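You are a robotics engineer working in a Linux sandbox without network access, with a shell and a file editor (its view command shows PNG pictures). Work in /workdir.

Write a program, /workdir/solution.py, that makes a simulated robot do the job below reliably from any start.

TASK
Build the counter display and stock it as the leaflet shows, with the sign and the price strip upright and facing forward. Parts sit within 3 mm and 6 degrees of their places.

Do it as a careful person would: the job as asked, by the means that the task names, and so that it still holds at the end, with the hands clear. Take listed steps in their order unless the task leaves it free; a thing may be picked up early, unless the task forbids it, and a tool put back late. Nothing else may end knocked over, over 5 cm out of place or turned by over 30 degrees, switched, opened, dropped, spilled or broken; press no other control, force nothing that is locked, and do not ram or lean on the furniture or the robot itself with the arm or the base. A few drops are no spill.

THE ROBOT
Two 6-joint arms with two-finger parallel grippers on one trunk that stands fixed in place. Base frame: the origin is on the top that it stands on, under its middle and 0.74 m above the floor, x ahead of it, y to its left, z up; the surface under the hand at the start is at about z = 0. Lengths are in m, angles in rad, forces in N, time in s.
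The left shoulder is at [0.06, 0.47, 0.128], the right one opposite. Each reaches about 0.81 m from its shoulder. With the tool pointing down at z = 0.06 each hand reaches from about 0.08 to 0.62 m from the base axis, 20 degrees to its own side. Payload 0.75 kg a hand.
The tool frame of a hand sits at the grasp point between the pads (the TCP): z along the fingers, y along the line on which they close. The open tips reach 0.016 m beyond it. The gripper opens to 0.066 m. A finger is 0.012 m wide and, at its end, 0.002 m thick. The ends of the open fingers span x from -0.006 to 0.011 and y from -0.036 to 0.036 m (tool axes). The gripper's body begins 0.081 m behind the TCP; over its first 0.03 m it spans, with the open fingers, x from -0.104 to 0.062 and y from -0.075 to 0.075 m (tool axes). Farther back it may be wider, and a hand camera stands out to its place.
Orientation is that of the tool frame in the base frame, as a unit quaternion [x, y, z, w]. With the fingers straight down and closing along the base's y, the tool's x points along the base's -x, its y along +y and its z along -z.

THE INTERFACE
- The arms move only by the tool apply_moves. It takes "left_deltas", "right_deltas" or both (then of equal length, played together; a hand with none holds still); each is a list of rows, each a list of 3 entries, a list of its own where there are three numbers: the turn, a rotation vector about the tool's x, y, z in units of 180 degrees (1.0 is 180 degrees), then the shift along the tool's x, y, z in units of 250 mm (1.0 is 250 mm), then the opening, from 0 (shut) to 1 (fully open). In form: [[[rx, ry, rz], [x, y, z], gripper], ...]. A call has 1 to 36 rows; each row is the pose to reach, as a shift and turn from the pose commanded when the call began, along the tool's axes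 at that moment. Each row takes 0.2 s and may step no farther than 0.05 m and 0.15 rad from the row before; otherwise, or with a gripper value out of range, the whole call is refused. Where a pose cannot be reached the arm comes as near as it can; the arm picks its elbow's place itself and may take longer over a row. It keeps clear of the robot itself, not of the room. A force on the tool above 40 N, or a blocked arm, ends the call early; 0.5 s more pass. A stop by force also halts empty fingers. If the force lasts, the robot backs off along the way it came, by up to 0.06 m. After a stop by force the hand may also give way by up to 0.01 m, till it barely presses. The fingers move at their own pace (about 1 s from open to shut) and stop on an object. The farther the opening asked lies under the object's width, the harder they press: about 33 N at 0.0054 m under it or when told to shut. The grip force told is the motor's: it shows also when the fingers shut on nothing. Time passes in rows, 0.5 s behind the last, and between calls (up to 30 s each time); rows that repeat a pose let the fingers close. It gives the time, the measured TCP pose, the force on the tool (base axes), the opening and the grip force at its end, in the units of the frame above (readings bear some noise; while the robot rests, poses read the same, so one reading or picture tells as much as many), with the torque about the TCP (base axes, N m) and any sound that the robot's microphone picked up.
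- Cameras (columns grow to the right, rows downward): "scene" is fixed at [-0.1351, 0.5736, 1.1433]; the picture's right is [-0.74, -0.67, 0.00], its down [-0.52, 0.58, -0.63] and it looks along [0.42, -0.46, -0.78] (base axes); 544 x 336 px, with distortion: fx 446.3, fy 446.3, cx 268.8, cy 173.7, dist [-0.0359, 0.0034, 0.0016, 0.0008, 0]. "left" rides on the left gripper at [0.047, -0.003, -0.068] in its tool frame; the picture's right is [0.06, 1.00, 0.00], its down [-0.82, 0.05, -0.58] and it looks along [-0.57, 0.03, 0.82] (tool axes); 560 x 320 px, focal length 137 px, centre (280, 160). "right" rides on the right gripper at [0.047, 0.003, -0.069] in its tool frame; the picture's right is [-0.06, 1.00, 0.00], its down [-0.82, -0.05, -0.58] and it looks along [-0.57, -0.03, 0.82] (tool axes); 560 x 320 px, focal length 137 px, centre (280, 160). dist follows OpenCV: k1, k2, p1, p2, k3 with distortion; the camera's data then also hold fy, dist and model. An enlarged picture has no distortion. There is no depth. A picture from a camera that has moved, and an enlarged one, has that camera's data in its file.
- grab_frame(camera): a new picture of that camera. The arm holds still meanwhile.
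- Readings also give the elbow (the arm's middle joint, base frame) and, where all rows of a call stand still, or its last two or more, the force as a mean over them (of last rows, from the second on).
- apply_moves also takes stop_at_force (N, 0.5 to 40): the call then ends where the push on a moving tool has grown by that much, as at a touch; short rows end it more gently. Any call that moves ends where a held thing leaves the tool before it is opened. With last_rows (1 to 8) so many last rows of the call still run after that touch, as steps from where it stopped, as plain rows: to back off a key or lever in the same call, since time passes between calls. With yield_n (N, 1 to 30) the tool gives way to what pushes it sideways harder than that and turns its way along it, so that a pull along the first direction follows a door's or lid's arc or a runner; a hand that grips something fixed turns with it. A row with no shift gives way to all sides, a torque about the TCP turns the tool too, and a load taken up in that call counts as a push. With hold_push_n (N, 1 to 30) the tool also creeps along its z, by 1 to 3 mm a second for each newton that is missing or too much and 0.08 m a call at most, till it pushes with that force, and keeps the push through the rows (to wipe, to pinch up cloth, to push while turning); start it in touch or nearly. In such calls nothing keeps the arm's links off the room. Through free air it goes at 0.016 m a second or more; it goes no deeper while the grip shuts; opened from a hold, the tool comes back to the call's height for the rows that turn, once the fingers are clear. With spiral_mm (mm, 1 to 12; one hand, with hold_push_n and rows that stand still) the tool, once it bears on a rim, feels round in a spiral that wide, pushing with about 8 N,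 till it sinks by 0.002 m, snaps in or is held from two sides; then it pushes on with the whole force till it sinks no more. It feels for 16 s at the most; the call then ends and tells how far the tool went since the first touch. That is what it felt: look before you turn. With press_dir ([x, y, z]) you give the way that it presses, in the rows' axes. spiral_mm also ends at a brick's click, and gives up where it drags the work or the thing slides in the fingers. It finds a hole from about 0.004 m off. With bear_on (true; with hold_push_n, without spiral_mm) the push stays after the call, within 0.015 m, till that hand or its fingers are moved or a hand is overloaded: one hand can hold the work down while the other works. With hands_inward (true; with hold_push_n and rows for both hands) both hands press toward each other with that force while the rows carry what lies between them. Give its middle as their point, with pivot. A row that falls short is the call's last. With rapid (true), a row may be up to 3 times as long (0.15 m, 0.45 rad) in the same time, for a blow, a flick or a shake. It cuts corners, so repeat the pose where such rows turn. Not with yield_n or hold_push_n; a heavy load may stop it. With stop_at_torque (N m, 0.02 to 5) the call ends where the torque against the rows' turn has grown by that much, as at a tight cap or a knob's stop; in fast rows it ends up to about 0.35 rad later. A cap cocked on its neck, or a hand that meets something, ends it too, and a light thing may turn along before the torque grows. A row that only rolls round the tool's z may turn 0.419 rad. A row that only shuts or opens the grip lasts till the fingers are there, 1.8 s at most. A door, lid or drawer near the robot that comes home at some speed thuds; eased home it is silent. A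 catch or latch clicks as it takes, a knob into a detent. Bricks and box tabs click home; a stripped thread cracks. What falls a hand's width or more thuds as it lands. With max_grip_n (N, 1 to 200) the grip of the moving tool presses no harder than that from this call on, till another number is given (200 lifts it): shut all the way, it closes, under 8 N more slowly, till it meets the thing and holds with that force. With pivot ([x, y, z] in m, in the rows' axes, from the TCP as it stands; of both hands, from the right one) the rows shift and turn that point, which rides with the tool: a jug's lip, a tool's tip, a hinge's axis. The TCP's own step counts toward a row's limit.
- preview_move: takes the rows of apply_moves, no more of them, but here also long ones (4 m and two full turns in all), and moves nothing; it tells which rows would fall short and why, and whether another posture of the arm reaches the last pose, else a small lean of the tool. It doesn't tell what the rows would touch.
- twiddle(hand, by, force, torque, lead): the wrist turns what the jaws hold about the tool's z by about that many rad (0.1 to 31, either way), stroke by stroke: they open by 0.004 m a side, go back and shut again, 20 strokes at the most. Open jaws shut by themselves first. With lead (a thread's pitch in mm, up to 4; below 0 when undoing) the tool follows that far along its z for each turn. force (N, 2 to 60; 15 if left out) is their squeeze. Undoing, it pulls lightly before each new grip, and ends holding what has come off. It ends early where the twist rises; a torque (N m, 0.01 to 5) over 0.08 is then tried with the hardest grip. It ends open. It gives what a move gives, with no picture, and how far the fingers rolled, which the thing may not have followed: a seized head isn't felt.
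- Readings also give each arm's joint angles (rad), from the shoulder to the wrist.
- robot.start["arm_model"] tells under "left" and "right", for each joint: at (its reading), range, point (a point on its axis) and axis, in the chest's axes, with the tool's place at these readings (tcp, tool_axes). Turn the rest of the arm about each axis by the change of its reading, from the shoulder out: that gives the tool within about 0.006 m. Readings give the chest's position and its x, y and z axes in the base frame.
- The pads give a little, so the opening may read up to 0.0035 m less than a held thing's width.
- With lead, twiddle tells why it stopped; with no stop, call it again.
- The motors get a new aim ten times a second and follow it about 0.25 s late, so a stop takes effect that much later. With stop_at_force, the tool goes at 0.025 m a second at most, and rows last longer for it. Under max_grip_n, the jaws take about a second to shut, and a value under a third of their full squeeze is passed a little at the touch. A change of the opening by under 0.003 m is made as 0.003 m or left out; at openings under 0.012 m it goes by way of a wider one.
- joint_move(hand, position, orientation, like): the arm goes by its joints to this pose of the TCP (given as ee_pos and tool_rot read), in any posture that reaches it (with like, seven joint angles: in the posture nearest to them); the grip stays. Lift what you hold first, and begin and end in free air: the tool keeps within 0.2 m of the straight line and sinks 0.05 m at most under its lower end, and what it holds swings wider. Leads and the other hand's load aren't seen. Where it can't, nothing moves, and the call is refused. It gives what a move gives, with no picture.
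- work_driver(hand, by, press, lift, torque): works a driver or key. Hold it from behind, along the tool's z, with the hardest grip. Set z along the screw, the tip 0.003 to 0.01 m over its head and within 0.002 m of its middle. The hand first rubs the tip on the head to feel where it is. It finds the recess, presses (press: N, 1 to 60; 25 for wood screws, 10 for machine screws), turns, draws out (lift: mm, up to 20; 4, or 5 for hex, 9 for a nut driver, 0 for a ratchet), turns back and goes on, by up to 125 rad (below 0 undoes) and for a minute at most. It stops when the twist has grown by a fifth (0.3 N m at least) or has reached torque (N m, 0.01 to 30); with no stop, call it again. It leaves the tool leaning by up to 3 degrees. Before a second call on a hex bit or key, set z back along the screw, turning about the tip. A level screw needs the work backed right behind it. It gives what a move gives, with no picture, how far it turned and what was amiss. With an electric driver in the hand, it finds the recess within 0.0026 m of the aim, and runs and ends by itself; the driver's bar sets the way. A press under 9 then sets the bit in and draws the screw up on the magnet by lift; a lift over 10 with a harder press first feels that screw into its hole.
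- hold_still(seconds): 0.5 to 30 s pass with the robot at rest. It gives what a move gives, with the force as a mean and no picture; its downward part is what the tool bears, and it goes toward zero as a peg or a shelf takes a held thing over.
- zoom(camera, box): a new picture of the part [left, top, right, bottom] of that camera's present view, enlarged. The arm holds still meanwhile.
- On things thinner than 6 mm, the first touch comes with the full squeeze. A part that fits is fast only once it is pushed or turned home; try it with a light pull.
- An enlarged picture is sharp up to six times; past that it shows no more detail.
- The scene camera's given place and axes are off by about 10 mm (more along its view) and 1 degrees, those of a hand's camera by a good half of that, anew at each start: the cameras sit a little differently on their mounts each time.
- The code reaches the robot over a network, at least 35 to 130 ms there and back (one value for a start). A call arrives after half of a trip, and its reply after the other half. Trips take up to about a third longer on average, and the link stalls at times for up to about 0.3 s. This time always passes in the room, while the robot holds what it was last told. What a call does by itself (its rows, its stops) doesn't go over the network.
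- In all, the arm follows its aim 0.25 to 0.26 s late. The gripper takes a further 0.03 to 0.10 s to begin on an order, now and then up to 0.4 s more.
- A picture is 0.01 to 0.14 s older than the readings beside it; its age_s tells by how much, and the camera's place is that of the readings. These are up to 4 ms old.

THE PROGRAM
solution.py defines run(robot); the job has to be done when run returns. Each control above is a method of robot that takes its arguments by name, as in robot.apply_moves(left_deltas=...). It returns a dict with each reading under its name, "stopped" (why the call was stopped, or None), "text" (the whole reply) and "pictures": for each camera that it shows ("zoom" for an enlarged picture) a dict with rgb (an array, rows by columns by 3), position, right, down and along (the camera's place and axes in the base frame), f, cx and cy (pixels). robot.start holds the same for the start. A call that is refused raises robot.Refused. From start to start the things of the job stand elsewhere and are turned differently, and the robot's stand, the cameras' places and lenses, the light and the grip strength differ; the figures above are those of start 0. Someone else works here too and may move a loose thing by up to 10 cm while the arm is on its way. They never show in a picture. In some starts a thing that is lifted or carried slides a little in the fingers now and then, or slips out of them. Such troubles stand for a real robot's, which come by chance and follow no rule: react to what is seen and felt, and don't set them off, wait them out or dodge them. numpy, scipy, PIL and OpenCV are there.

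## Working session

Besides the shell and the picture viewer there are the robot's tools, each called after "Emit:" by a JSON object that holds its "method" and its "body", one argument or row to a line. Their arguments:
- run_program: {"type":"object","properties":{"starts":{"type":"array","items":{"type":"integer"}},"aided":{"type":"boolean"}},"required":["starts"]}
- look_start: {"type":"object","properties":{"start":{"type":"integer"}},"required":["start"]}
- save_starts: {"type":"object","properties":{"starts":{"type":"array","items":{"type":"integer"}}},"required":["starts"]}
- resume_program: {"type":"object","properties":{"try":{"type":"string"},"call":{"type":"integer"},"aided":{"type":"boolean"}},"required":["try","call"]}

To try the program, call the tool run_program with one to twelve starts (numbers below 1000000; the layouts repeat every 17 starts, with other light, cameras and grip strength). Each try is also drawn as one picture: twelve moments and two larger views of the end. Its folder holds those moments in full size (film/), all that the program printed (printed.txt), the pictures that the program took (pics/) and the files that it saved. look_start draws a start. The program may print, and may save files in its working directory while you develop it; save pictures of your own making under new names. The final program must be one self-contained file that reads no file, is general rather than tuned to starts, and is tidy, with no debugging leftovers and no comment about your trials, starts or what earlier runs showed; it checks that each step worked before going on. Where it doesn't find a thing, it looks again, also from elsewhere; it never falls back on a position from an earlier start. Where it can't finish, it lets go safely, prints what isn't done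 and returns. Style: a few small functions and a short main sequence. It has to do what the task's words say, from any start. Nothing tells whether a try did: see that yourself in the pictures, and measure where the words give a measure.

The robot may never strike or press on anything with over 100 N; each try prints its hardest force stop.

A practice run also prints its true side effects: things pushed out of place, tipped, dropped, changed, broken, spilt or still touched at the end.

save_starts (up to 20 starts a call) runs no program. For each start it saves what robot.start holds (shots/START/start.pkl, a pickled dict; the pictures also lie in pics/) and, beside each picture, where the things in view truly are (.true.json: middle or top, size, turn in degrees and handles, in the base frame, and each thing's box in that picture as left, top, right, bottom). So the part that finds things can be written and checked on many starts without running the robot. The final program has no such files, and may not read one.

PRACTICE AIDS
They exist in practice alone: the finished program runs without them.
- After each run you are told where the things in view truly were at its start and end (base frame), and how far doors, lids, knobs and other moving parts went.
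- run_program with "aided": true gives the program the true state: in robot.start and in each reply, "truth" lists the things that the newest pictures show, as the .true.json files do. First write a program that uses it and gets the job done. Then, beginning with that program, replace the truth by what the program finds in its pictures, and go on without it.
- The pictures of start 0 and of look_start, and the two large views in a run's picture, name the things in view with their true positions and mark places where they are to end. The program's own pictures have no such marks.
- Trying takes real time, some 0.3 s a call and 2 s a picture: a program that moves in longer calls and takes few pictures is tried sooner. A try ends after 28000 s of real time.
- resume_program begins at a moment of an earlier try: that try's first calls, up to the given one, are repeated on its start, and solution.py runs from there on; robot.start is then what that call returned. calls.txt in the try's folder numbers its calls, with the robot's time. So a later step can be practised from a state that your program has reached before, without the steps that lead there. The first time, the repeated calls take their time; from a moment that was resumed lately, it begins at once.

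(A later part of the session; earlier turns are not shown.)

```bash
cd /workdir; cat src/4_arm.py; cat build.py; cat off.py
```

```text
# ---------------------------------------------------------------- the arms

UPPER_ARM, FOREARM, HAND, OPEN = np.array([0.05955, 0, 0.3]), 0.3, 0.1997, 0.066
CAMERA_PLACE = np.array([47, 2.8, -68.5]) * MM
LIMITS = np.array([[-1.12, -1.7, 0.48, -2.95, 0.35, -2.95], [1.328, 1.12, 2.95, 2.95, 2.08, 2.95]])
STOPS = np.r_[1.335, np.full(5, np.pi)]
# how far the joints' zeros, the arm's base and the camera's mount may be off
ERRORS = np.r_[np.full(6, 0.03), spread((40, 40, 6), (0.6, 0.6, 4)), spread((7, 7, 12), 0.6)]


def finger_balls():
    """Balls that fill one finger: x, y from its inner face, z, radius (mm)."""
    balls = []
    for z in (14.5, 11, 7, 2, -4, -11, -20, -31, -44, -60, -76):
        back = min(16 - z, 71)
        inner, outer, wide = 0.25 + 0.095 * back, 1.85 + 0.41 * back, 5 + 0.32 * back
        radius = max(1.2, (outer - inner) / 2)
        across = 2.7 - 0.04 * back + np.linspace(radius - wide, wide - radius, 4)
        balls += [(x, outer - radius, z, radius) for x in across]
    return np.array(balls) * MM


FINGER = finger_balls()
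GRIPPER = MM * np.array([(x, y, -106, 31) for x in (-18, 10) for y in (-54, -18, 18, 54)] + [
    (52, 0, -86, 24), (30, 0, -112, 28), (-96, 0, -123, 42), (-58, 0, -123, 36), (0, 0, -150, 48), (0, 0, -190, 48)])


def hand_balls(T, width):
    fingers = [(FINGER + [0, width / 2, 0, 0]) * [1, sign, 1, 1] for sign in (1, -1)]
    balls = np.vstack([*fingers, GRIPPER])
    return np.c_[apply(T, balls[:, :3]), balls[:, 3]]


def from_shoulder(q, sign=1):
    """The tool's pose in this posture, with the shoulder as the origin."""
    swing = rz(sign * q[0])
    forearm = swing @ ry(q[1] + q[2])
    R = forearm @ rz(sign * q[3]) @ ry(q[4]) @ rz(sign * q[5])
    return pose(swing @ ry(q[1]) @ UPPER_ARM + FOREARM * forearm[:, 2] + HAND * R[:, 2], R)


def cramped(q):
    """By how much the hand comes too near to its own arm's foot or upper arm."""
    if q[2] < 2.2:
        return -1
    hand = hand_balls(from_shoulder(np.r_[0, q[1:]]), OPEN)
    to_foot = norm(np.maximum(0, np.c_[norm(hand[:, :2], axis=1) - 0.086, hand[:, 2] + 0.057]), axis=1)
    to_arm = cdist(hand[:, :3], np.outer(np.linspace(0, 0.13, 5), ry(q[1])[:, 2])).min(1)
    return (hand[:, 3] + np.maximum(0.038 - to_foot, 0.064 - to_arm)).max()


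def allowed(q, slack=0):
    in_range = (q > LIMITS[0] - slack) & (q < np.minimum(LIMITS[1] + slack, STOPS))
    return in_range.all() and cramped(q) < 0.2 * slack


def camera_pose(picture):
    U, _, V = np.linalg.svd(np.stack([picture['right'], picture['down'], picture['along']], 1))
    return pose(picture['position'], U @ V)


class Arm:
    """One arm: its geometry with the errors found by calibration, and moves that allow for the joints' friction."""

    def __init__(self, robot, name):
        self.robot, self.name, self.sign = robot, name, 1 if name == 'right' else -1
        model, picture = robot.start['arm_model'][name], robot.start['pictures'][name]
        self.shoulder = np.array(model['point'][1]) + [0, 0, robot.start['chest position'][2]]
        tool, camera = self.forward(np.delete(model['at'], 2)), camera_pose(picture)
        self.mount = pose(CAMERA_PLACE * [1, self.sign, 1], tool[:3, :3].T @ camera[:3, :3])
        self.camera_shift = tool @ self.mount @ inv(camera)
        self.white, self.focal = table_colour(picture['rgb'][:160]), picture['f']
        self.lag = np.array([[-2, 2, -2, -3, -2, -2], [2, 38, 13, 4, 4, 4]]) * 1e-3
        self.sightings, self.opening, self.in_step, self.base = [], OPEN, False, Body(None)
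        self.set_errors(np.zeros(18))
        self.read(robot.start)
        self.aim = self.q.copy()

    def set_errors(self, errors):
        self.errors, self.offsets = errors, errors[:6]
        self.base.local, self.eye = twist(errors[6:12]), self.mount @ twist(errors[12:])

    def forward(self, q):
        return pose(self.shoulder) @ from_shoulder(q, self.sign)

    def tool(self, q):
        return self.base.T @ self.forward(q + self.offsets)

    @property
    def T(self):
        return self.tool(self.q)

    def joints(self, T):
        """The joint readings at which the tool truly has this pose; the elbow straightens if it is too far."""
        T = inv(self.base.T) @ T
        wrist, upper = T[:3, 3] - HAND * T[:3, 2] - self.shoulder, norm(UPPER_ARM)
        swing, crook = np.arctan2(wrist[1], wrist[0]), np.arctan2(UPPER_ARM[0], UPPER_ARM[2])
        bend = np.arccos(np.clip((wrist @ wrist - upper ** 2 - FOREARM ** 2) / (2 * upper * FOREARM), -1, 1))
        lift = np.arctan2(norm(wrist[:2]), wrist[2]) - np.arctan2(np.sin(bend), upper / FOREARM + np.cos(bend))
        M = (rz(swing) @ ry(lift + bend)).T @ T[:3, :3]
        return np.array([self.sign * swing, lift - crook, bend + crook, self.sign * np.arctan2(M[1, 2], M[0, 2]),
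                         np.arccos(np.clip(M[2, 2], -1, 1)), self.sign * np.arctan2(M[2, 1], -M[2, 0])]) - self.offsets

    def balls(self, q, width):
        """Balls that fill the hand and the links in this posture."""
        T, upper = self.tool(q), rz(self.sign * q[0]) @ ry(q[1]) @ UPPER_ARM
        shoulder, elbow = apply(self.base.T, [self.shoulder, self.shoulder + upper])
        links = np.vstack([np.linspace(T[:3, 3] - HAND * T[:3, 2], elbow, 7), np.linspace(elbow, shoulder, 6)[1:4]])
        return np.vstack([hand_balls(T, width), np.c_[links, np.full(len(links), 0.048)]])

    def refined(self, q, T, turn_error):
        """The rounded joint readings, made finer by a tool pose that was read with them."""
        def gap(q):
            return untwist(inv(T) @ self.forward(q)) / spread(0.1, turn_error)
        J = np.stack([(gap(q + 1e-6 * e) - gap(q)) / 1e-6 for e in np.eye(6)], 1)
        return q - np.linalg.solve(J.T @ J + np.eye(6) / 5e-4 ** 2, J.T @ gap(q))

    def read(self, reply):
        T = pose(reply[self.name + '_ee_pos'], Rotation.from_quat(reply[self.name + '_tool_rot']).as_matrix())
        self.q = self.refined(np.delete(reply[self.name + '_joint angles'], 2), T, 0.06)
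        self.width = reply[self.name + '_grip_width']

    def read_camera(self, picture):
        self.q = self.refined(self.q, self.camera_shift @ camera_pose(picture) @ inv(self.mount), 0.012)

    def trail(self, q):
        """By how much the joints trail their aim, going up and going down; the shoulder's grows with the reach."""
        reach = norm((self.forward(q) @ [0, 0, -HAND / 2, 1])[:2] - self.shoulder[:2])
        return self.lag + np.outer([0.02, 0.075], np.eye(6)[1]) * (reach - 0.5)

    def get_in_step(self):
        """Makes the robot's commanded pose the one that is reckoned with here (in free air only)."""
        T = self.forward(self.aim)
        place, turn = T[:3, 3].tolist(), Rotation.from_matrix(T[:3, :3]).as_quat().tolist()
        with contextlib.suppress(self.robot.Refused):
            self.read(self.robot.joint_move(hand=self.name, position=place, orientation=turn,
                                            like=np.insert(self.aim, 2, 0).tolist()))
            self.in_step = True

    def rows(self, a, b):
        x = untwist(inv(self.forward(a)) @ self.forward(b))
        return int(max(norm(x[:3]) / 0.044, norm(x[3:]) / 0.13)) + 1

    def send(self, aims, **options):
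        """Aims at these postures in turn, with more between them where a step would be too long."""
        aims = np.minimum(aims, STOPS)
        aims = [q for a, b in zip([self.aim, *aims], aims) for q in np.linspace(a, b, self.rows(a, b) + 1)[1:]]
        for first in range(0, len(aims), 36):
            part, back = aims[first:first + 36], inv(self.forward(self.aim))
            steps = [untwist(back @ self.forward(q)) for q in part]
            rows = [[(x[3:] / np.pi).tolist(), (x[:3] / 0.25).tolist(), self.opening / OPEN] for x in steps]
            try:
                reply = self.robot.apply_moves(**{self.name + '_deltas': rows}, **options)
            except self.robot.Refused as refusal:
                raise Trouble(f'a move of the {self.name} arm was refused: {refusal}')
            self.read(reply)
            DEV['force'] = reply.get(self.name + '_gripper_force')  #dev
            self.aim = part[-1]
            if reply['stopped'] or 'out of reach' in reply['text']:
                self.aim, self.in_step = self.q - self.trail(self.q).mean(0), False
                print('!', [v for k, v in reply.items() if 'reach' in k], self.q, part[-1])  #dev
                why = reply['stopped'] or 'out of reach'
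                raise (Slip if 'left the tool' in why else Trouble)(f'the {self.name} arm was stopped: {why}')

    def follow(self, path, free=True):
        """Goes through these joint readings, aiming past each by what the joints trail; learns that in free air.
        Where a joint turns back, its slack is first taken up gently."""
        aims, at, aim, way, run = [], self.q, self.aim, np.zeros(6), np.zeros(6)
        for q in path:
            moves, sign = np.abs(q - at) > 6e-4, np.sign(q - at)
            run = np.where(moves, run * (sign == way) + np.abs(q - at), run)
            trail = np.where(sign > 0, *self.trail(q))
            taut = np.where(moves, at - trail, aim)
            aims += list(np.linspace(aim, taut, int(np.abs(taut - aim).max() / 0.015) + 1)[1:])
            aim = np.where(moves, q - trail, aim)
            at, way = np.where(moves, q, at), np.where(moves, sign, way)
            aims.append(aim)
        self.send(aims + aims[-1:])
        DEV.setdefault('moves', []).append(dict(arm=self.name, q=self.q, aim=self.aim, way=way, run=run, want=path[-1], path=np.array(path), free=free, held=self.opening == 0))  #dev
        for j in np.flatnonzero(run > 0.008) if free else ():
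            back = int(way[j] < 0)
            self.lag[back, j] += (0.5 if j in (1, 2) else 0.2) * (self.q[j] - self.aim[j] - self.trail(self.q)[back, j])

    def line(self, A, B, step=0.02):
        x = untwist(inv(A) @ B)
        count = int(max(norm(x[:3]) / step, norm(x[3:]) / 0.08)) + 1
        return [self.joints(A @ twist(x * (k + 1) / count)) for k in range(count)]

    def swing(self, a, b, step=0.028):
        """The straight way between two postures, in even steps of the tool."""
        share = np.linspace(0, 1, 13)
        tools = [self.forward(a + (b - a) * s) for s in share]
        moves = [untwist(inv(A) @ B) for A, B in zip(tools, tools[1:])]
        length = np.cumsum([0] + [max(norm(x[:3]) / step, norm(x[3:]) / 0.09, 1e-6) for x in moves])
        return [a + (b - a) * s for s in np.interp(np.linspace(0, length[-1], int(length[-1]) + 2)[1:], length, share)]

    def go(self, T, step=0.02, free=True):
        self.follow(self.line(self.T, T, step), free)

    def settle(self, T):
        """Makes up for what the tool has stayed behind; tells whether it is near enough then."""
        for tolerance in (1.5, 2, 2, 2.5, 3, 3.5, 4, 4.5):
            if norm((self.T - T)[:3, 3]) > tolerance * MM:
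                self.go(T)
        return norm((self.T - T)[:3, 3]) < 5 * MM

    def jaws(self, opening, force=200):
        self.opening = float(np.clip(opening, 0, OPEN))
        self.send([self.aim], max_grip_n=force)

    def rise(self, height):
        """Goes straight up, as far as the joints allow; at any rate if it has been pushed beyond that."""
        way = self.line(self.T, raised(self.T, height), 0.01)
        path = list(itertools.takewhile(lambda q: allowed(q, 0.022) or not allowed(self.q, 0.022), way))
        if path:
            self.follow(path)

    def calibrate(self, camera, covariance):
        """Adds a sighting of the camera's pose, and fits the joints' offsets, the arm's base and the camera's mount
        to all of them but one that is far off."""
        def misses(errors):
            self.set_errors(errors)
            seen = [weight @ untwist(inv(self.tool(q) @ self.eye) @ T) for q, T, weight in self.sightings]
            return np.concatenate([errors / ERRORS, *seen])

        weight = np.linalg.cholesky(inv(covariance + np.diag(spread(0.4, 0.12) ** 2))).T
        self.sightings.append((self.q, camera, weight))
        solution = least_squares(misses, self.errors, x_scale=ERRORS, loss='soft_l1', f_scale=2)
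        off = norm(misses(solution.x)[18:].reshape(-1, 6), axis=1)
        print('  off', off.round(1))  #dev
        if len(off) > 5 and off.max() > 12:
            del self.sightings[off.argmax()]
"""python3 build.py [extra files in src] ; 'final' strips the dev lines"""
import sys,glob,re
final='final' in sys.argv
extra=[a for a in sys.argv[1:] if a!='final']
files=sorted(glob.glob('src/[0-9]_*.py'))+([] if final else ['src/dev.py'])+['src/%s.py'%e for e in extra]
s=''.join(open(f).read() for f in files)
if final: s=''.join(l for l in s.splitlines(True) if not l.rstrip().endswith('#dev'))
open('solution.py','w').write(s); compile(s,'solution.py','exec'); print(len(s.splitlines()),'lines')
"""offline helpers: exec(open('off.py').read())"""
import glob,json,time
from mont import mont
exec(open('solution.py').read())
_parts=functools.cache(parts_of_display)
class Stub:
    def __init__(s): s.plinth=Body(None,PLINTH); s.things=_parts()
    bodies=Cell.bodies
def load(path):
    d=pickle.load(open(glob.glob(path)[0],'rb')); c=Stub(); all_=[c.plinth,*c.things]
    for b,T in zip(all_,d['poses']): b.put(T)
    cams={}; views=[]
    for v in d['views']:
        views.append(View(dict(rgb=cv2.imdecode(v['png'],1),f=v['f'],cx=v['c'][0],cy=v['c'][1]),cams.setdefault(v['cam'],Body(v['T'])),v['white'],v['balls']))
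    return c,views,[all_[k] for k in d['sought']]
def rectify(v,F,ur,vr,res,grid=0.005):
    us=np.arange(ur[0],ur[1],res); vs=np.arange(vr[1],vr[0],-res)
    X=apply(F,np.stack(np.broadcast_arrays(us[None,:],0,vs[:,None]),-1)); uv=(v.project(X)[0]-0.5).astype(np.float32)
    im=cv2.remap(v.rgb,uv[...,0],uv[...,1],cv2.INTER_CUBIC)[...,::-1].copy(); g=im.copy()
    for u in np.arange(np.ceil(ur[0]/grid)*grid,ur[1],grid):
        x=int(round((u-ur[0])/res)); cv2.line(g,(x,0),(x,len(vs)),(255,0,0),1); cv2.putText(im,'%d'%round(u*1000),(x+2,12),0,0.4,(0,0,255),1)
    for w in np.arange(np.ceil(vr[0]/grid)*grid,vr[1],grid):
        y=int(round((vr[1]-w)/res)); cv2.line(g,(0,y),(len(us),y),(255,0,0),1); cv2.putText(im,'%d'%round(w*1000),(2,y-2),0,0.4,(0,0,255),1)
    return cv2.addWeighted(im,0.75,g,0.25,0)
def load_survey(path):
    d=pickle.load(open(glob.glob(path)[0],'rb')); c,views,_=load(path)
    for t in c.things: t.put(None)
    c.truth=d['truth']; c.bases=d['base']
    P=[t for t in c.truth if t['name']=='display plinth'][0]
    c.W=c.plinth.T @ inv(pose((*P['centre'][:2], 0), rz((P['yaw'] + 90) * DEG)))
    return c,views
def load_job(path, fixtures_from=None):
    """a Builder in the state of a saved fit (no robot)"""
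    run=path.split('/')[1]; n=int(run.split('start')[1])
    class R: pass
    r=R(); r.start=pickle.load(open('shots/%d/start.pkl'%(n%17),'rb')); job=Builder(r); job.unseen=False
    s=pickle.load(open('runs/%s/000survey.pkl'%run,'rb')); d=pickle.load(open(glob.glob(path)[0],'rb'))
    for a,e in zip(job.arms,s['errors']): a.set_errors(e)
    for b,T in zip([job.plinth,*job.things],d['poses']): b.put(T); b.found=T is not None
    for t,done in zip(job.things,d['done']): t.done=done
    shapes={'leaflet':LEAFLET,'next':NEIGHBOURS,'leaflet end':LEAFLET,'far leaflet':LEAFLET,'pole':POLE,'left':ARM_BASE,'right':ARM_BASE,'rack':RACK}
    job.fixtures={k:Body(T,shapes[k]) for k,T in d['fixtures'].items()}
    return job
```

```bash
cd /workdir; cat src/7_job.py
```

```text
# ---------------------------------------------------------------- handling the parts

CLEAR, HOVER, GAPE = 0.05, 8 * MM, 16 * MM
SLIDE = spread(np.array([6, 0.3, 6]), np.array([0.5, 10, 0.5]))


def station(arm, T, rise, opening, obstacles, slack=0):
    """What it costs to bring the tool straight down to a pose; infinite where that can't be done."""
    postures = []
    for height in np.linspace(rise, 0, 4):
        postures.append(arm.joints(raised(T, height)))
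        if not allowed(postures[-1], slack) or np.abs(postures[-1] - postures[0]).max() > 1:
            return np.inf
    gap = min(obstacles.gap(arm.balls(q, opening)) for q in postures)
    return np.inf if gap < -1.5 * MM - 0.1 * slack else max(map(strain, postures)) + 2 * max(0, 1 - gap / 0.008) ** 2


def best_turn(arm, thing, T, grasp, opening, obstacles, slack=0):
    """The cost of the grasp with the thing at that pose, and which of the thing's alike turns is best for it."""
    rise = max(CLEAR, thing.depth + 0.025)
    costs = [station(arm, T @ turn @ grasp, rise, opening, obstacles, slack) for turn in thing.alike]
    return min(costs), thing.alike[np.argmin(costs)]


def heights(thing, seat):
    """How far each point of the thing's foot is above where it belongs."""
    foot = thing.shape.points[thing.shape.points[:, 2] < 0.1 * MM]
    return (apply(thing.T, foot) - apply(seat, foot))[:, 2]


def aside(thing, seat):
    """How far the thing stands beside that place, however it may lean."""
    spine = np.outer(np.linspace(0, 2, 5), thing.shape.centre)
    return norm((apply(thing.T, spine) - apply(seat, spine))[:, :2], axis=1).min()


def sits(thing, seat):
    return aside(thing, seat) < (2 if thing.slides else 2.7) * MM and np.abs(heights(thing, seat)).max() < 4.5 * MM


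class Builder(Surveyor):
    """Takes the parts to their seats."""

    def seat_of(self, thing):
        """Where the thing's seat now is, going by what bears it."""
        supports = [support for support in thing.supports if support.done]
        shifts = [np.zeros(3)] * (not supports)
        for support in supports:
            points, rim = support.shape.points, thing.seat[:3, 3] + [0, 0, thing.depth]
            touch = np.clip(apply(inv(support.seat), rim), points.min(0), points.max(0))
            shifts.append(apply(support.T, touch) - apply(self.plinth.T @ support.seat, touch))
        return pose(np.mean(shifts, 0) * [1, 0.5 if thing.slides else 1, 0]) @ self.plinth.T @ thing.seat

    def plan(self, thing, start, end):
        """The cheapest way to move the thing between two poses with one grasp: its cost, the arm, the grasp, and
        the turn of the thing to which the grasp applies."""
        best, itself = (np.inf,), Obstacles([Body(raised(np.eye(4), 1), thing.shape)])
        around = {arm: self.obstacles(arm, alone=True, without=thing) for arm in self.arms}
        for grasp, arm in itertools.product(thing.grasps, self.arms):
            cost = grasp.cost + 0.5 * thing.troubles * RANDOM.random()
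            if cost < best[0] and itself.gap(hand_balls(raised(grasp.T, 1), 0)[-len(GRIPPER):]) > -3 * MM:
                cost += best_turn(arm, thing, raised(end, thing.drop), grasp.T, grasp.width + 4 * MM, around[arm])[0]
                if cost < best[0]:
                    take, turn = best_turn(arm, thing, start, grasp.lean @ grasp.T, grasp.width + GAPE, around[arm])
                    best = min(best, (cost + take, arm, grasp, turn), key=lambda plan: plan[0])
        return best

    @contextlib.contextmanager
    def foreseen(self, thing):
        """For planning: lets the parts that come before this one stand in their seats."""
        earlier = {t: (t.local, t.parent) for t in self.things[:self.things.index(thing)] if not t.done}
        for t in earlier:
            t.put(self.plinth.T @ t.seat)
        yield
        for t in earlier:
            t.local, t.parent = earlier[t]

    def clear_spots(self, thing):
        """Random poses in which the thing would stand free on the table, or lie there if it has toppled."""
        obstacles = self.obstacles(self.arms[0], alone=True, without=thing)
        rests = itertools.cycle([np.eye(4)] + thing.rests[-1][:1] * thing.toppled)
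        for x, y, yaw in RANDOM.uniform((-0.25, -0.45, 0), (0.2, 0.15, 2 * np.pi), (6000, 3)):
            T = self.plinth.T @ pose((x, y, 0), rz(yaw)) @ next(rests)
            if obstacles.distances(apply(T, thing.shape.points[::15])).min() > (0.05 if thing.round else 0.02):
                yield T

    def stopovers(self, thing):
        """Places where the thing can be left for a while: clear spots, or for a side the other one's free slot."""
        sides = [side for side in self.things if side.shape is thing.shape is SIDE]
        slots = [self.seat_of(side) for side in sides if side is not thing]
        free = [T for T in slots if all(aside(side, T) > 0.02 for side in sides if side.found)]
        return self.clear_spots(thing) if thing.stands else free

    def next_leg(self, thing):
        """The plan for the thing's next move, and where that ends if not at its seat."""
        def onward(T):
            with self.foreseen(thing):
                return self.plan(thing, T, self.seat_of(thing))

        direct = onward(thing.T)
        legs = [(direct[0], direct, None)]
        for count, T in enumerate(itertools.islice(self.stopovers(thing), 30 if thing.round else 200)):
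            if thing.stands and min(leg[0] for leg in legs) < (1.4 + 0.1 * count if thing.round else 3 + 0.04 * count):
                break
            first = self.plan(thing, thing.T, T)
            if first[0] < np.inf:
                legs.append((1 + first[0] + onward(T)[0], first, T))
        cost, plan, stop = min(legs, key=lambda leg: leg[0])
        if cost == np.inf:
            raise Trouble(f'neither arm can take the {thing.name} to its place')
        print('==', thing.name, plan[1].name, round(cost, 2), 'direct', round(direct[0], 2), 'tilt', round(np.degrees(np.arcsin(-plan[2].T[2, 0]))), (apply(plan[2].T, PINCH) / MM).round(), None if stop is None else stop[:3, 3].round(3))  #dev
        return plan[1:], stop

    def sight(self, thing, arm, reaches):
        """Takes a close look at a thing that stands, and fits it from several places if the first fit is poor."""
        start, view, results = thing.T, self.look(arm, thing.points(5)), []
        for x, y in ((0, 0), (12, 0), (-12, 0), (0, 12), (0, -12)):
            thing.put(pose(start[:3, :3] @ (x, y, 0) * [MM, MM, 0]) @ start, thing.parent)
            free = {thing: np.maximum(on_table(thing), CAMERA * thing.stands)}
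            share, _ = fit([view], free, [thing], self.bodies(), reaches)
            results.append((share[thing] - 0.1 * bool(results), thing.T))
            print('pick look', round(share[thing], 2), dev_gap(start, thing.T))  #dev
            if share[thing] > 0.5:
                break
        share, T = max(results, key=lambda result: result[0])
        thing.put(T if share > 0.25 else start, thing.parent)
        dev_show(self, [view], [thing], 'pick')  #dev
        if share <= 0.25:
            raise Trouble(f'the {thing.name} is not where it was')

    def grip(self, thing, arm, grasp, turn):
        """Comes down on the thing in steps, looking after each, and pinches it."""
        def tool(height=0):
            return raised(thing.T @ grasp.lean @ grasp.T, height)

        thing.put(thing.T @ turn, thing.parent)
        self.park(self.other(arm))
        self.travel(arm, tool(CLEAR))
        arm.jaws(grasp.width + GAPE)
        self.sight(thing, arm, (10, 6, 3, 1.5, 1))
        for height in (0.022, 0):
            arm.go(tool(height), 0.012)
            self.sight(thing, arm, (4, 2.5, 1.5, 1))
        if not arm.settle(tool()):
            raise Trouble(f'the {arm.name} hand does not get down to the {thing.name}')
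        arm.jaws(0)
        print('grip', arm.width, dev_gap(tool(), arm.T))  #dev
        if abs(arm.width + 1.2 * MM - grasp.width) > 2 * MM:
            raise Trouble(f'the fingers did not close on the {thing.name}')
        off = untwist(inv(tool()) @ arm.T) * [1, 0, 1, 0, 1, 0]
        thing.home, thing.grasp = thing.T, grasp
        thing.put(arm.T @ inv(grasp.T @ twist(off)), arm)

    def pick(self, thing, arm, grasp, turn):
        self.grip(thing, arm, grasp, turn)
        try:
            arm.go(raised(arm.T, thing.depth + 0.025), 0.01)
        except Slip:
            thing.lose()
            raise
        self.fit_held(thing, [self.look(arm, thing.points(5))])

    def spot_for(self, thing, grasp):
        """A handy clear spot of the table for the held thing, with the tool at that pose in the thing's axes."""
        arm, obstacles = thing.parent, self.obstacles(thing.parent, alone=True)
        spots = list(itertools.islice(self.clear_spots(thing), 800))
        tools = [T @ grasp for T in spots]
        costs = [station(arm, T, CLEAR, OPEN, obstacles) + 0.2 * norm(arm.joints(T) - arm.q) for T in tools]
        if min(costs, default=np.inf) == np.inf:
            raise Trouble(f'there is no room to stand the {thing.name} on the table')
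        return spots[np.argmin(costs)]

    def straighten(self, thing):
        """Turns a held plate back between the fingers: rocks it on to its foot on the table, under a light grip."""
        arm = thing.parent
        meant = pose(apply(inv(thing.local), PINCH), thing.grasp.T[:3, :3]) @ pose(-PINCH)
        tool = self.spot_for(thing, meant) @ meant
        now, then = (apply(tool @ T, thing.shape.points) for T in (thing.local, inv(meant)))
        touch = pose((then - now)[now[:, 2].argmin()]) @ tool
        print('stand', thing.name, tool[:3, 3], dev_gap(inv(meant), thing.local))  #dev
        self.travel(arm, raised(touch, 0.025))
        arm.go(raised(touch, -2 * MM), 0.004, free=False)
        arm.jaws(0, force=5)
        arm.go(raised(tool, -4 * MM), 0.003, free=False)
        print('stood', dev_gap(tool @ inv(meant), arm.T @ inv(meant)), DEV['force'], arm.width)  #dev
        arm.jaws(0)
        thing.put(arm.T @ inv(meant), arm)
        arm.rise(CLEAR)

    def set_down(self, thing, T=None):
        """Stands the held thing on the table, at that pose or at any clear spot, and lets go."""
        arm = thing.parent
        T = self.spot_for(thing, inv(thing.local)) if T is None else T
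        self.park(self.other(arm))
        self.travel(arm, raised(T, 0.035) @ inv(thing.local))
        with contextlib.suppress(Trouble):
            self.fit_held(thing, [self.look(arm, thing.points(5))])
        arm.go(raised(T, 0.012) @ inv(thing.local), 0.008)
        arm.go(raised(T, -4 * MM) @ inv(thing.local), 0.004, free=False)
        print('set down', dev_gap(T, thing.T))  #dev
        arm.jaws(thing.grasp.width + GAPE)
        thing.put(pose((thing.T - T)[:3, 3] * [1, 1, 0]) @ T)
        arm.rise(CLEAR)

    def watch(self, holder, thing):
        """Brings the free arm's camera to where it sees the held thing's foot broadside, and from another side than
        the holder's camera."""
        arm, foot, choices = self.other(holder), thing.T[:3, 3], []
        low = RANDOM.permutation(thing.points()[thing.shape.points[:, 2] < 0.03])[:40]
        length = np.linalg.svd(low - low.mean(0))[2][0] * (not thing.round)
        own = foot - (holder.T @ holder.eye)[:3, 3]
        for T, view in self.viewpoints(arm, [foot], (0.18, 0.33), (25, 80), 1500):
            way = foot - view.camera.T[:3, 3]
            angles = norm(np.cross(way, own)) / norm(way) / norm(own) * (1 - 0.9 * (way @ length / norm(way)) ** 2)
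            shown = [view.shows(points, self.bodies()).mean() for points in (low, self.plinth.points(20))]
            choices.append((shown[0] * shown[1] ** 0.5 * angles / norm(way) ** 0.3, T))
        self.visit(arm, choices)

    def fit_held(self, thing, views, around={}):
        """Finds how the thing sits in the fingers, along with the bodies and cameras around it; tries other turns
        and slides between the fingers if the first fit is poor."""
        arm = thing.parent
        pinch = Body(arm.T @ pose(PINCH))
        thing.put(thing.T, pinch)
        start, sought, results = (pinch.local, thing.local), [body for body in around if body.shape], []
        before = {b: b.local for b in sought}  #dev
        up, along = arm.T[2, :3], np.cross(arm.T[2, :3], (0, 1, 0))
        turns = [ry(a * DEG) for a in (0, 7, -7, 15, -15, 25, -25)] + [rx(6 * DEG), rx(-6 * DEG)]
        slides = [-10 * MM * up] + [slide * MM * along for slide in (12, -12, 24, -24)]
        for nudge in [pose(turn=turn) for turn in turns] + [pose(slide) for slide in slides]:
            pinch.local, thing.local = start[0] @ nudge, start[1]
            share, _ = fit(views, around | {pinch: SLIDE, thing: LOOSE}, [thing, *sought], self.bodies(),
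                           (9, 6, 4, 2.5, 1.5, 1))
            results.append((share[thing] - 0.06 * bool(results), thing.T, [share[body] for body in sought]))
            print('  held', len(results) - 1, dev_gap(start[0] @ start[1], thing.T), *[f"{getattr(b, 'name', 'plinth')} {share[b]:.2f} {dev_gap(before[b], b.local) if b is self.plinth else ''}" for b in share])  #dev
            around, sought = {}, []
            if share[thing] > 0.6:
                break
        share, T, _ = max(results, key=lambda result: result[0])
        thing.put(T if share > 0.2 else start[0] @ start[1], arm)
        dev_show(self, views, [thing, *before])  #dev
        if share <= 0.2 or np.median(results[0][2] or 1) < 0.3:
            raise Trouble(f'the {thing.name} or the display is not where it should be')

    def inspect(self, thing, arms):
        """Pictures of the thing and the display, and the cameras and bodies whose poses they are to settle."""
        views, foot = [], thing.points()[thing.shape.points[:, 2] < 0.04]
        for arm in arms:
            views.append(self.look(arm, np.vstack([self.plinth.points(5), thing.points(5)])))
            if thing.shape.radius < 0.1:
                views.append(self.look(arm, np.vstack([foot, foot - [0, 0, HOVER + 5 * MM]]), views[-1].camera))
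        built = {t: LOOSE for t in self.things if t.done and not t.round}
        return views, {view.camera: CAMERA for view in views} | {self.plinth: on_table(self.plinth) / 4} | built

    def peck(self, arm, thing, seat, rim, wide):
        """Tries the opening lightly, a little to one side or the other, till the thing sinks in."""
        for _ in range(3):
            T = pose(np.r_[RANDOM.normal(0, wide, 2), 0]) @ seat
            arm.go(raised(T, rim + 3 * MM) @ inv(thing.local), 0.005)
            above = dev_gap(raised(seat, rim), thing.T)  #dev
            arm.go(raised(T, rim - 4 * MM) @ inv(thing.local), 0.003, free=False)
            print('peck', above, dev_gap(raised(seat, rim), thing.T))  #dev
            if heights(thing, seat).mean() < rim - 2 * MM:
                return True
        return False

    def insert(self, arm, thing, seat, exact):
        """Works the thing down into its place, with both cameras telling how far it has got."""
        def lower(height, shift=(0, 0, 0), free=False):
            arm.go(pose(shift) @ raised(seat(), thing.drop + height) @ inv(thing.local), 0.004, free)

        last = np.inf
        for attempt in range(10):
            self.fit_held(thing, *self.inspect(thing, self.arms))
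            height, low = heights(thing, seat()).max(), heights(thing, seat()).min()
            print('heights', (low / MM).round(1), (height / MM).round(1), dev_gap(seat(), thing.T))  #dev
            if height < thing.drop + min(2 + 0.25 * attempt, 3.5) * MM:
                if aside(thing, seat()) < (1.3 + 0.15 * attempt if exact else 6) * MM:
                    return
                arm.go(raised(arm.T, 5 * MM))
                lower(4 * MM, free=True)
                lower(-1 * MM)
            elif low < thing.depth - 4 * MM < height - 1 * MM and not thing.supports:
                uphill = np.r_[thing.T[2, :2], 0] * (np.ptp(thing.shape.points, axis=0) > 0.01)
                shift = seat()[:3, :3] @ uphill / norm(uphill) * -3 * MM
                print('slide', shift)  #dev
                arm.go(pose(shift + (seat() - thing.T)[:3, 3] * [1, 1, 0]) @ arm.T, free=False)
                lower(-2 * MM, shift)
            elif height < min(thing.depth - 2 * MM, last - 1.5 * MM) or self.peck(
                    arm, thing, seat(), min(height, thing.depth), min(attempt, 5) * 0.12 * MM):
                lower(-1 * MM)
            last = height if height > thing.drop + 2 * MM else np.inf
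        raise Trouble(f'the {thing.name} does not go in')

    def turn_for(self, thing, T):
        """The best of the alike turns in which the held thing can be let down to that pose, if there is one."""
        cost, turn = best_turn(thing.parent, thing, raised(T, thing.drop), inv(thing.local), thing.grasp.width,
                               self.obstacles(thing.parent, alone=True), slack=0.015)
        return turn if cost < np.inf else None

    def carry(self, thing, T):
        """Brings the held thing over that pose, minding how it turns between the fingers; gives its alike turn."""
        arm, front = thing.parent, pose(self.plinth.T[:3, 0] * -thing.ahead)
        self.park(self.other(arm))
        for _ in range(4):
            held, turn = thing.local, self.turn_for(thing, T)
            if turn is not None:
                self.travel(arm, front @ front @ raised(T @ turn, thing.depth + 0.025) @ inv(held))
            elif thing.stands:
                break
            else:
                self.straighten(thing)
            self.fit_held(thing, [self.look(arm, thing.points(5))])
            if turn is not None and norm(untwist(inv(held) @ thing.local)[3:]) < 5 * DEG:
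                arm.go(front @ raised(T @ turn, thing.depth + HOVER) @ inv(thing.local), 0.008)
                return turn
        raise Trouble(f'the {thing.name} can not be put in as it is held')

    def place(self, thing, stop, turn):
        """Lets the held thing down, so turned, into its seat or another slot; lets go, and sees where it rests."""
        def spot():
            return self.seat_of(thing) if stop is None else stop

        arm = thing.parent
        self.watch(arm, thing)
        self.insert(arm, thing, lambda: spot() @ turn, thing.slides and stop is None)
        arm.jaws(thing.grasp.width + 5 * MM)
        thing.put(pose((thing.T - spot())[:3, 3] * [0.5, 0.5, 0]) @ spot(), self.plinth if stop is None else None)
        arm.rise(CLEAR)
        arm.jaws(OPEN)
        views, around = self.inspect(thing, self.arms)
        share, _ = fit(views, around | {thing: 2 * LOOSE}, [thing, *[body for body in around if body.shape]],
                       self.bodies(), (8, 5, 3, 1.5, 1))
        print('left', round(share[thing], 2), dev_gap(spot(), thing.T))  #dev
        dev_sign(self)  #dev
        dev_show(self, views, list(share))  #dev
        if share[thing] < 0.3:
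            raise Trouble(f'the {thing.name} did not stay where it was put')

    def near_seat(self, thing):
        return thing.found and thing.parent not in self.arms and aside(thing, self.seat_of(thing)) < 0.015

    def review(self):
        """Looks at the display from two sides, and notes which parts sit in their places."""
        placed = list(filter(self.near_seat, self.things))
        points, views = np.vstack([body.points(12) for body in (self.plinth, *placed)]), []
        for arm in self.arms:
            if not self.held_by(arm):
                self.park(self.other(arm))
                places = self.viewpoints(arm, [points.mean(0)], (0.22, 0.32), (30, 70), 400)
                self.visit(arm, [(view.shows(points, self.bodies()).mean(), T) for T, view in places])
                views.append(self.look(arm, points))
        for thing in placed:
            thing.put(thing.T, self.plinth)
        free = {view.camera: CAMERA for view in views} | dict.fromkeys(placed, LOOSE)
        free[self.plinth] = on_table(self.plinth) / 4
        share, _ = fit(views, free, [self.plinth, *placed], self.bodies(), (6, 4, 2.5, 1.5))
        print('review', *[f'{t.name} {share[t]:.2f} {dev_gap(self.seat_of(t), t.T)}' for t in placed], sep='\n      ')  #dev
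        dev_show(self, views, list(share), 'review')  #dev
        dev_sign(self)  #dev
        for thing in placed[::-1]:
            bears = any(other.done and thing in other.supports for other in self.things)
            thing.found = bears or share[thing] > 0.2
            thing.done = bears or thing.found and sits(thing, self.seat_of(thing))
            thing.troubles += not thing.done

    def deliver(self, thing, stop):
        """Takes the held thing to that stopover, or to its seat if there is none."""
        if stop is not None and thing.stands:
            turn = self.turn_for(thing, stop)
            self.set_down(thing, None if turn is None else stop @ turn)
        else:
            self.place(thing, stop, self.carry(thing, self.seat_of(thing) if stop is None else stop))

    def seat_taken(self, thing):
        """Whether another loose thing lies where this one is to go."""
        seat = Obstacles([Body(self.seat_of(thing), thing.shape)])
        loose = [other for other in self.things if other.found and not other.done and other is not thing]
        return any(seat.distances(other.points()).min() < -4 * MM for other in loose)

    def install(self, thing):
        """Brings the thing to its seat, by way of another place where one grasp will not do. If it is still in the
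        hand after trouble, it is tried again or put back, in turns."""
        if not thing.found:
            raise Trouble(f'the {thing.name} has not been found')
        if thing.parent not in self.arms and self.seat_taken(thing):
            raise Trouble(f'something lies in the place of the {thing.name}')
        for _ in range(4):
            if thing.parent in self.arms:
                self.deliver(thing, thing.stop if thing.troubles % 2 else thing.home)
            else:
                plan, thing.stop = self.next_leg(thing)
                if thing.slides and self.near_seat(thing):
                    self.grip(thing, *plan)
                    self.place(thing, None, np.eye(4))
                else:
                    self.pick(thing, *plan)
                    self.deliver(thing, thing.stop)
            thing.done = sits(thing, self.seat_of(thing))
            if thing.done:
                return
        raise Trouble(f'the {thing.name} does not come to sit right')

    def make_room(self, thing):
        """Sets a jar or spray aside now if it would be hard to get at once the display stands."""
        try:
            plan, stop = self.next_leg(thing)
        except Trouble:
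            return
        if stop is not None:
            self.pick(thing, *plan)
            self.deliver(thing, stop)

    def back_off(self):
        """After trouble: notes what has left the fingers, and raises the hands clear."""
        reply = self.robot.hold_still(seconds=1)
        for arm in self.arms:
            arm.read(reply)
            for thing in self.held_by(arm):
                if arm.width < (thing.grasp.width - 1.2 * MM) / 2:
                    thing.lose()
            if not self.held_by(arm):
                arm.jaws(arm.width + 8 * MM)
            if arm.T[2, 3] < 0.23:
                arm.rise(0.06)
            if not self.held_by(arm):
                arm.jaws(OPEN)

    def held(self):
        return [thing for thing in self.things if thing.parent in self.arms]

    def to_do(self):
        """The parts that are still to be tried; only the one in a hand, if there is one."""
        return [thing for thing in self.held() or self.things
                if not thing.done and thing.troubles < 6 and all(support.done for support in thing.supports)]

    def build(self):
        """Installs what is left to do, in the leaflet's order, and reviews the display."""
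        for thing in self.things:
            if thing.local is None and thing.troubles < 2:
                thing.troubles += 1
                raise Trouble(f'the {thing.name} has not been seen yet')
        for thing in self.held():
            if thing.stands:
                self.set_down(thing)
        if any(self.near_seat(thing) and not thing.done for thing in self.things):
            self.review()
        for thing in self.things[::-1]:
            if thing.round and thing.found and thing.troubles < 3 and not (thing.done or self.sign.done or self.held()):
                with thing.blamed():
                    self.make_room(thing)
        while self.to_do():
            thing = self.to_do()[0]
            with thing.blamed():
                self.install(thing)
            if not self.to_do():
                self.review()

    def finish(self):
        """Puts back what a hand still holds, and takes the hands away."""
        self.unseen = False
        for thing in self.held():
            attempt(self.deliver, thing, thing.home)
        for thing in self.held():
            attempt(self.set_down, thing)
        for arm in self.arms:
            attempt(self.park, arm)


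def attempt(step, *arguments):
    """Runs a step; tells whether it worked, and prints why if not."""
    try:
        step(*arguments)
        return True
    except Exception as trouble:
        print('Trouble:', trouble)
        if not isinstance(trouble, Trouble): print('CRASH', traceback.format_exc()[-900:])  #dev
        return False


def run(robot):
    job = Builder(robot)
    if any(attempt(job.get_ready) for _ in range(3)):
        for _ in range(20):
            if attempt(job.survey) and attempt(job.build):
                break
            attempt(job.back_off)
            dev_trouble(job)  #dev
        job.finish()
    for thing in job.things:
        if not thing.done:
            print(f'Not done: the {thing.name} is not in its place.')
```

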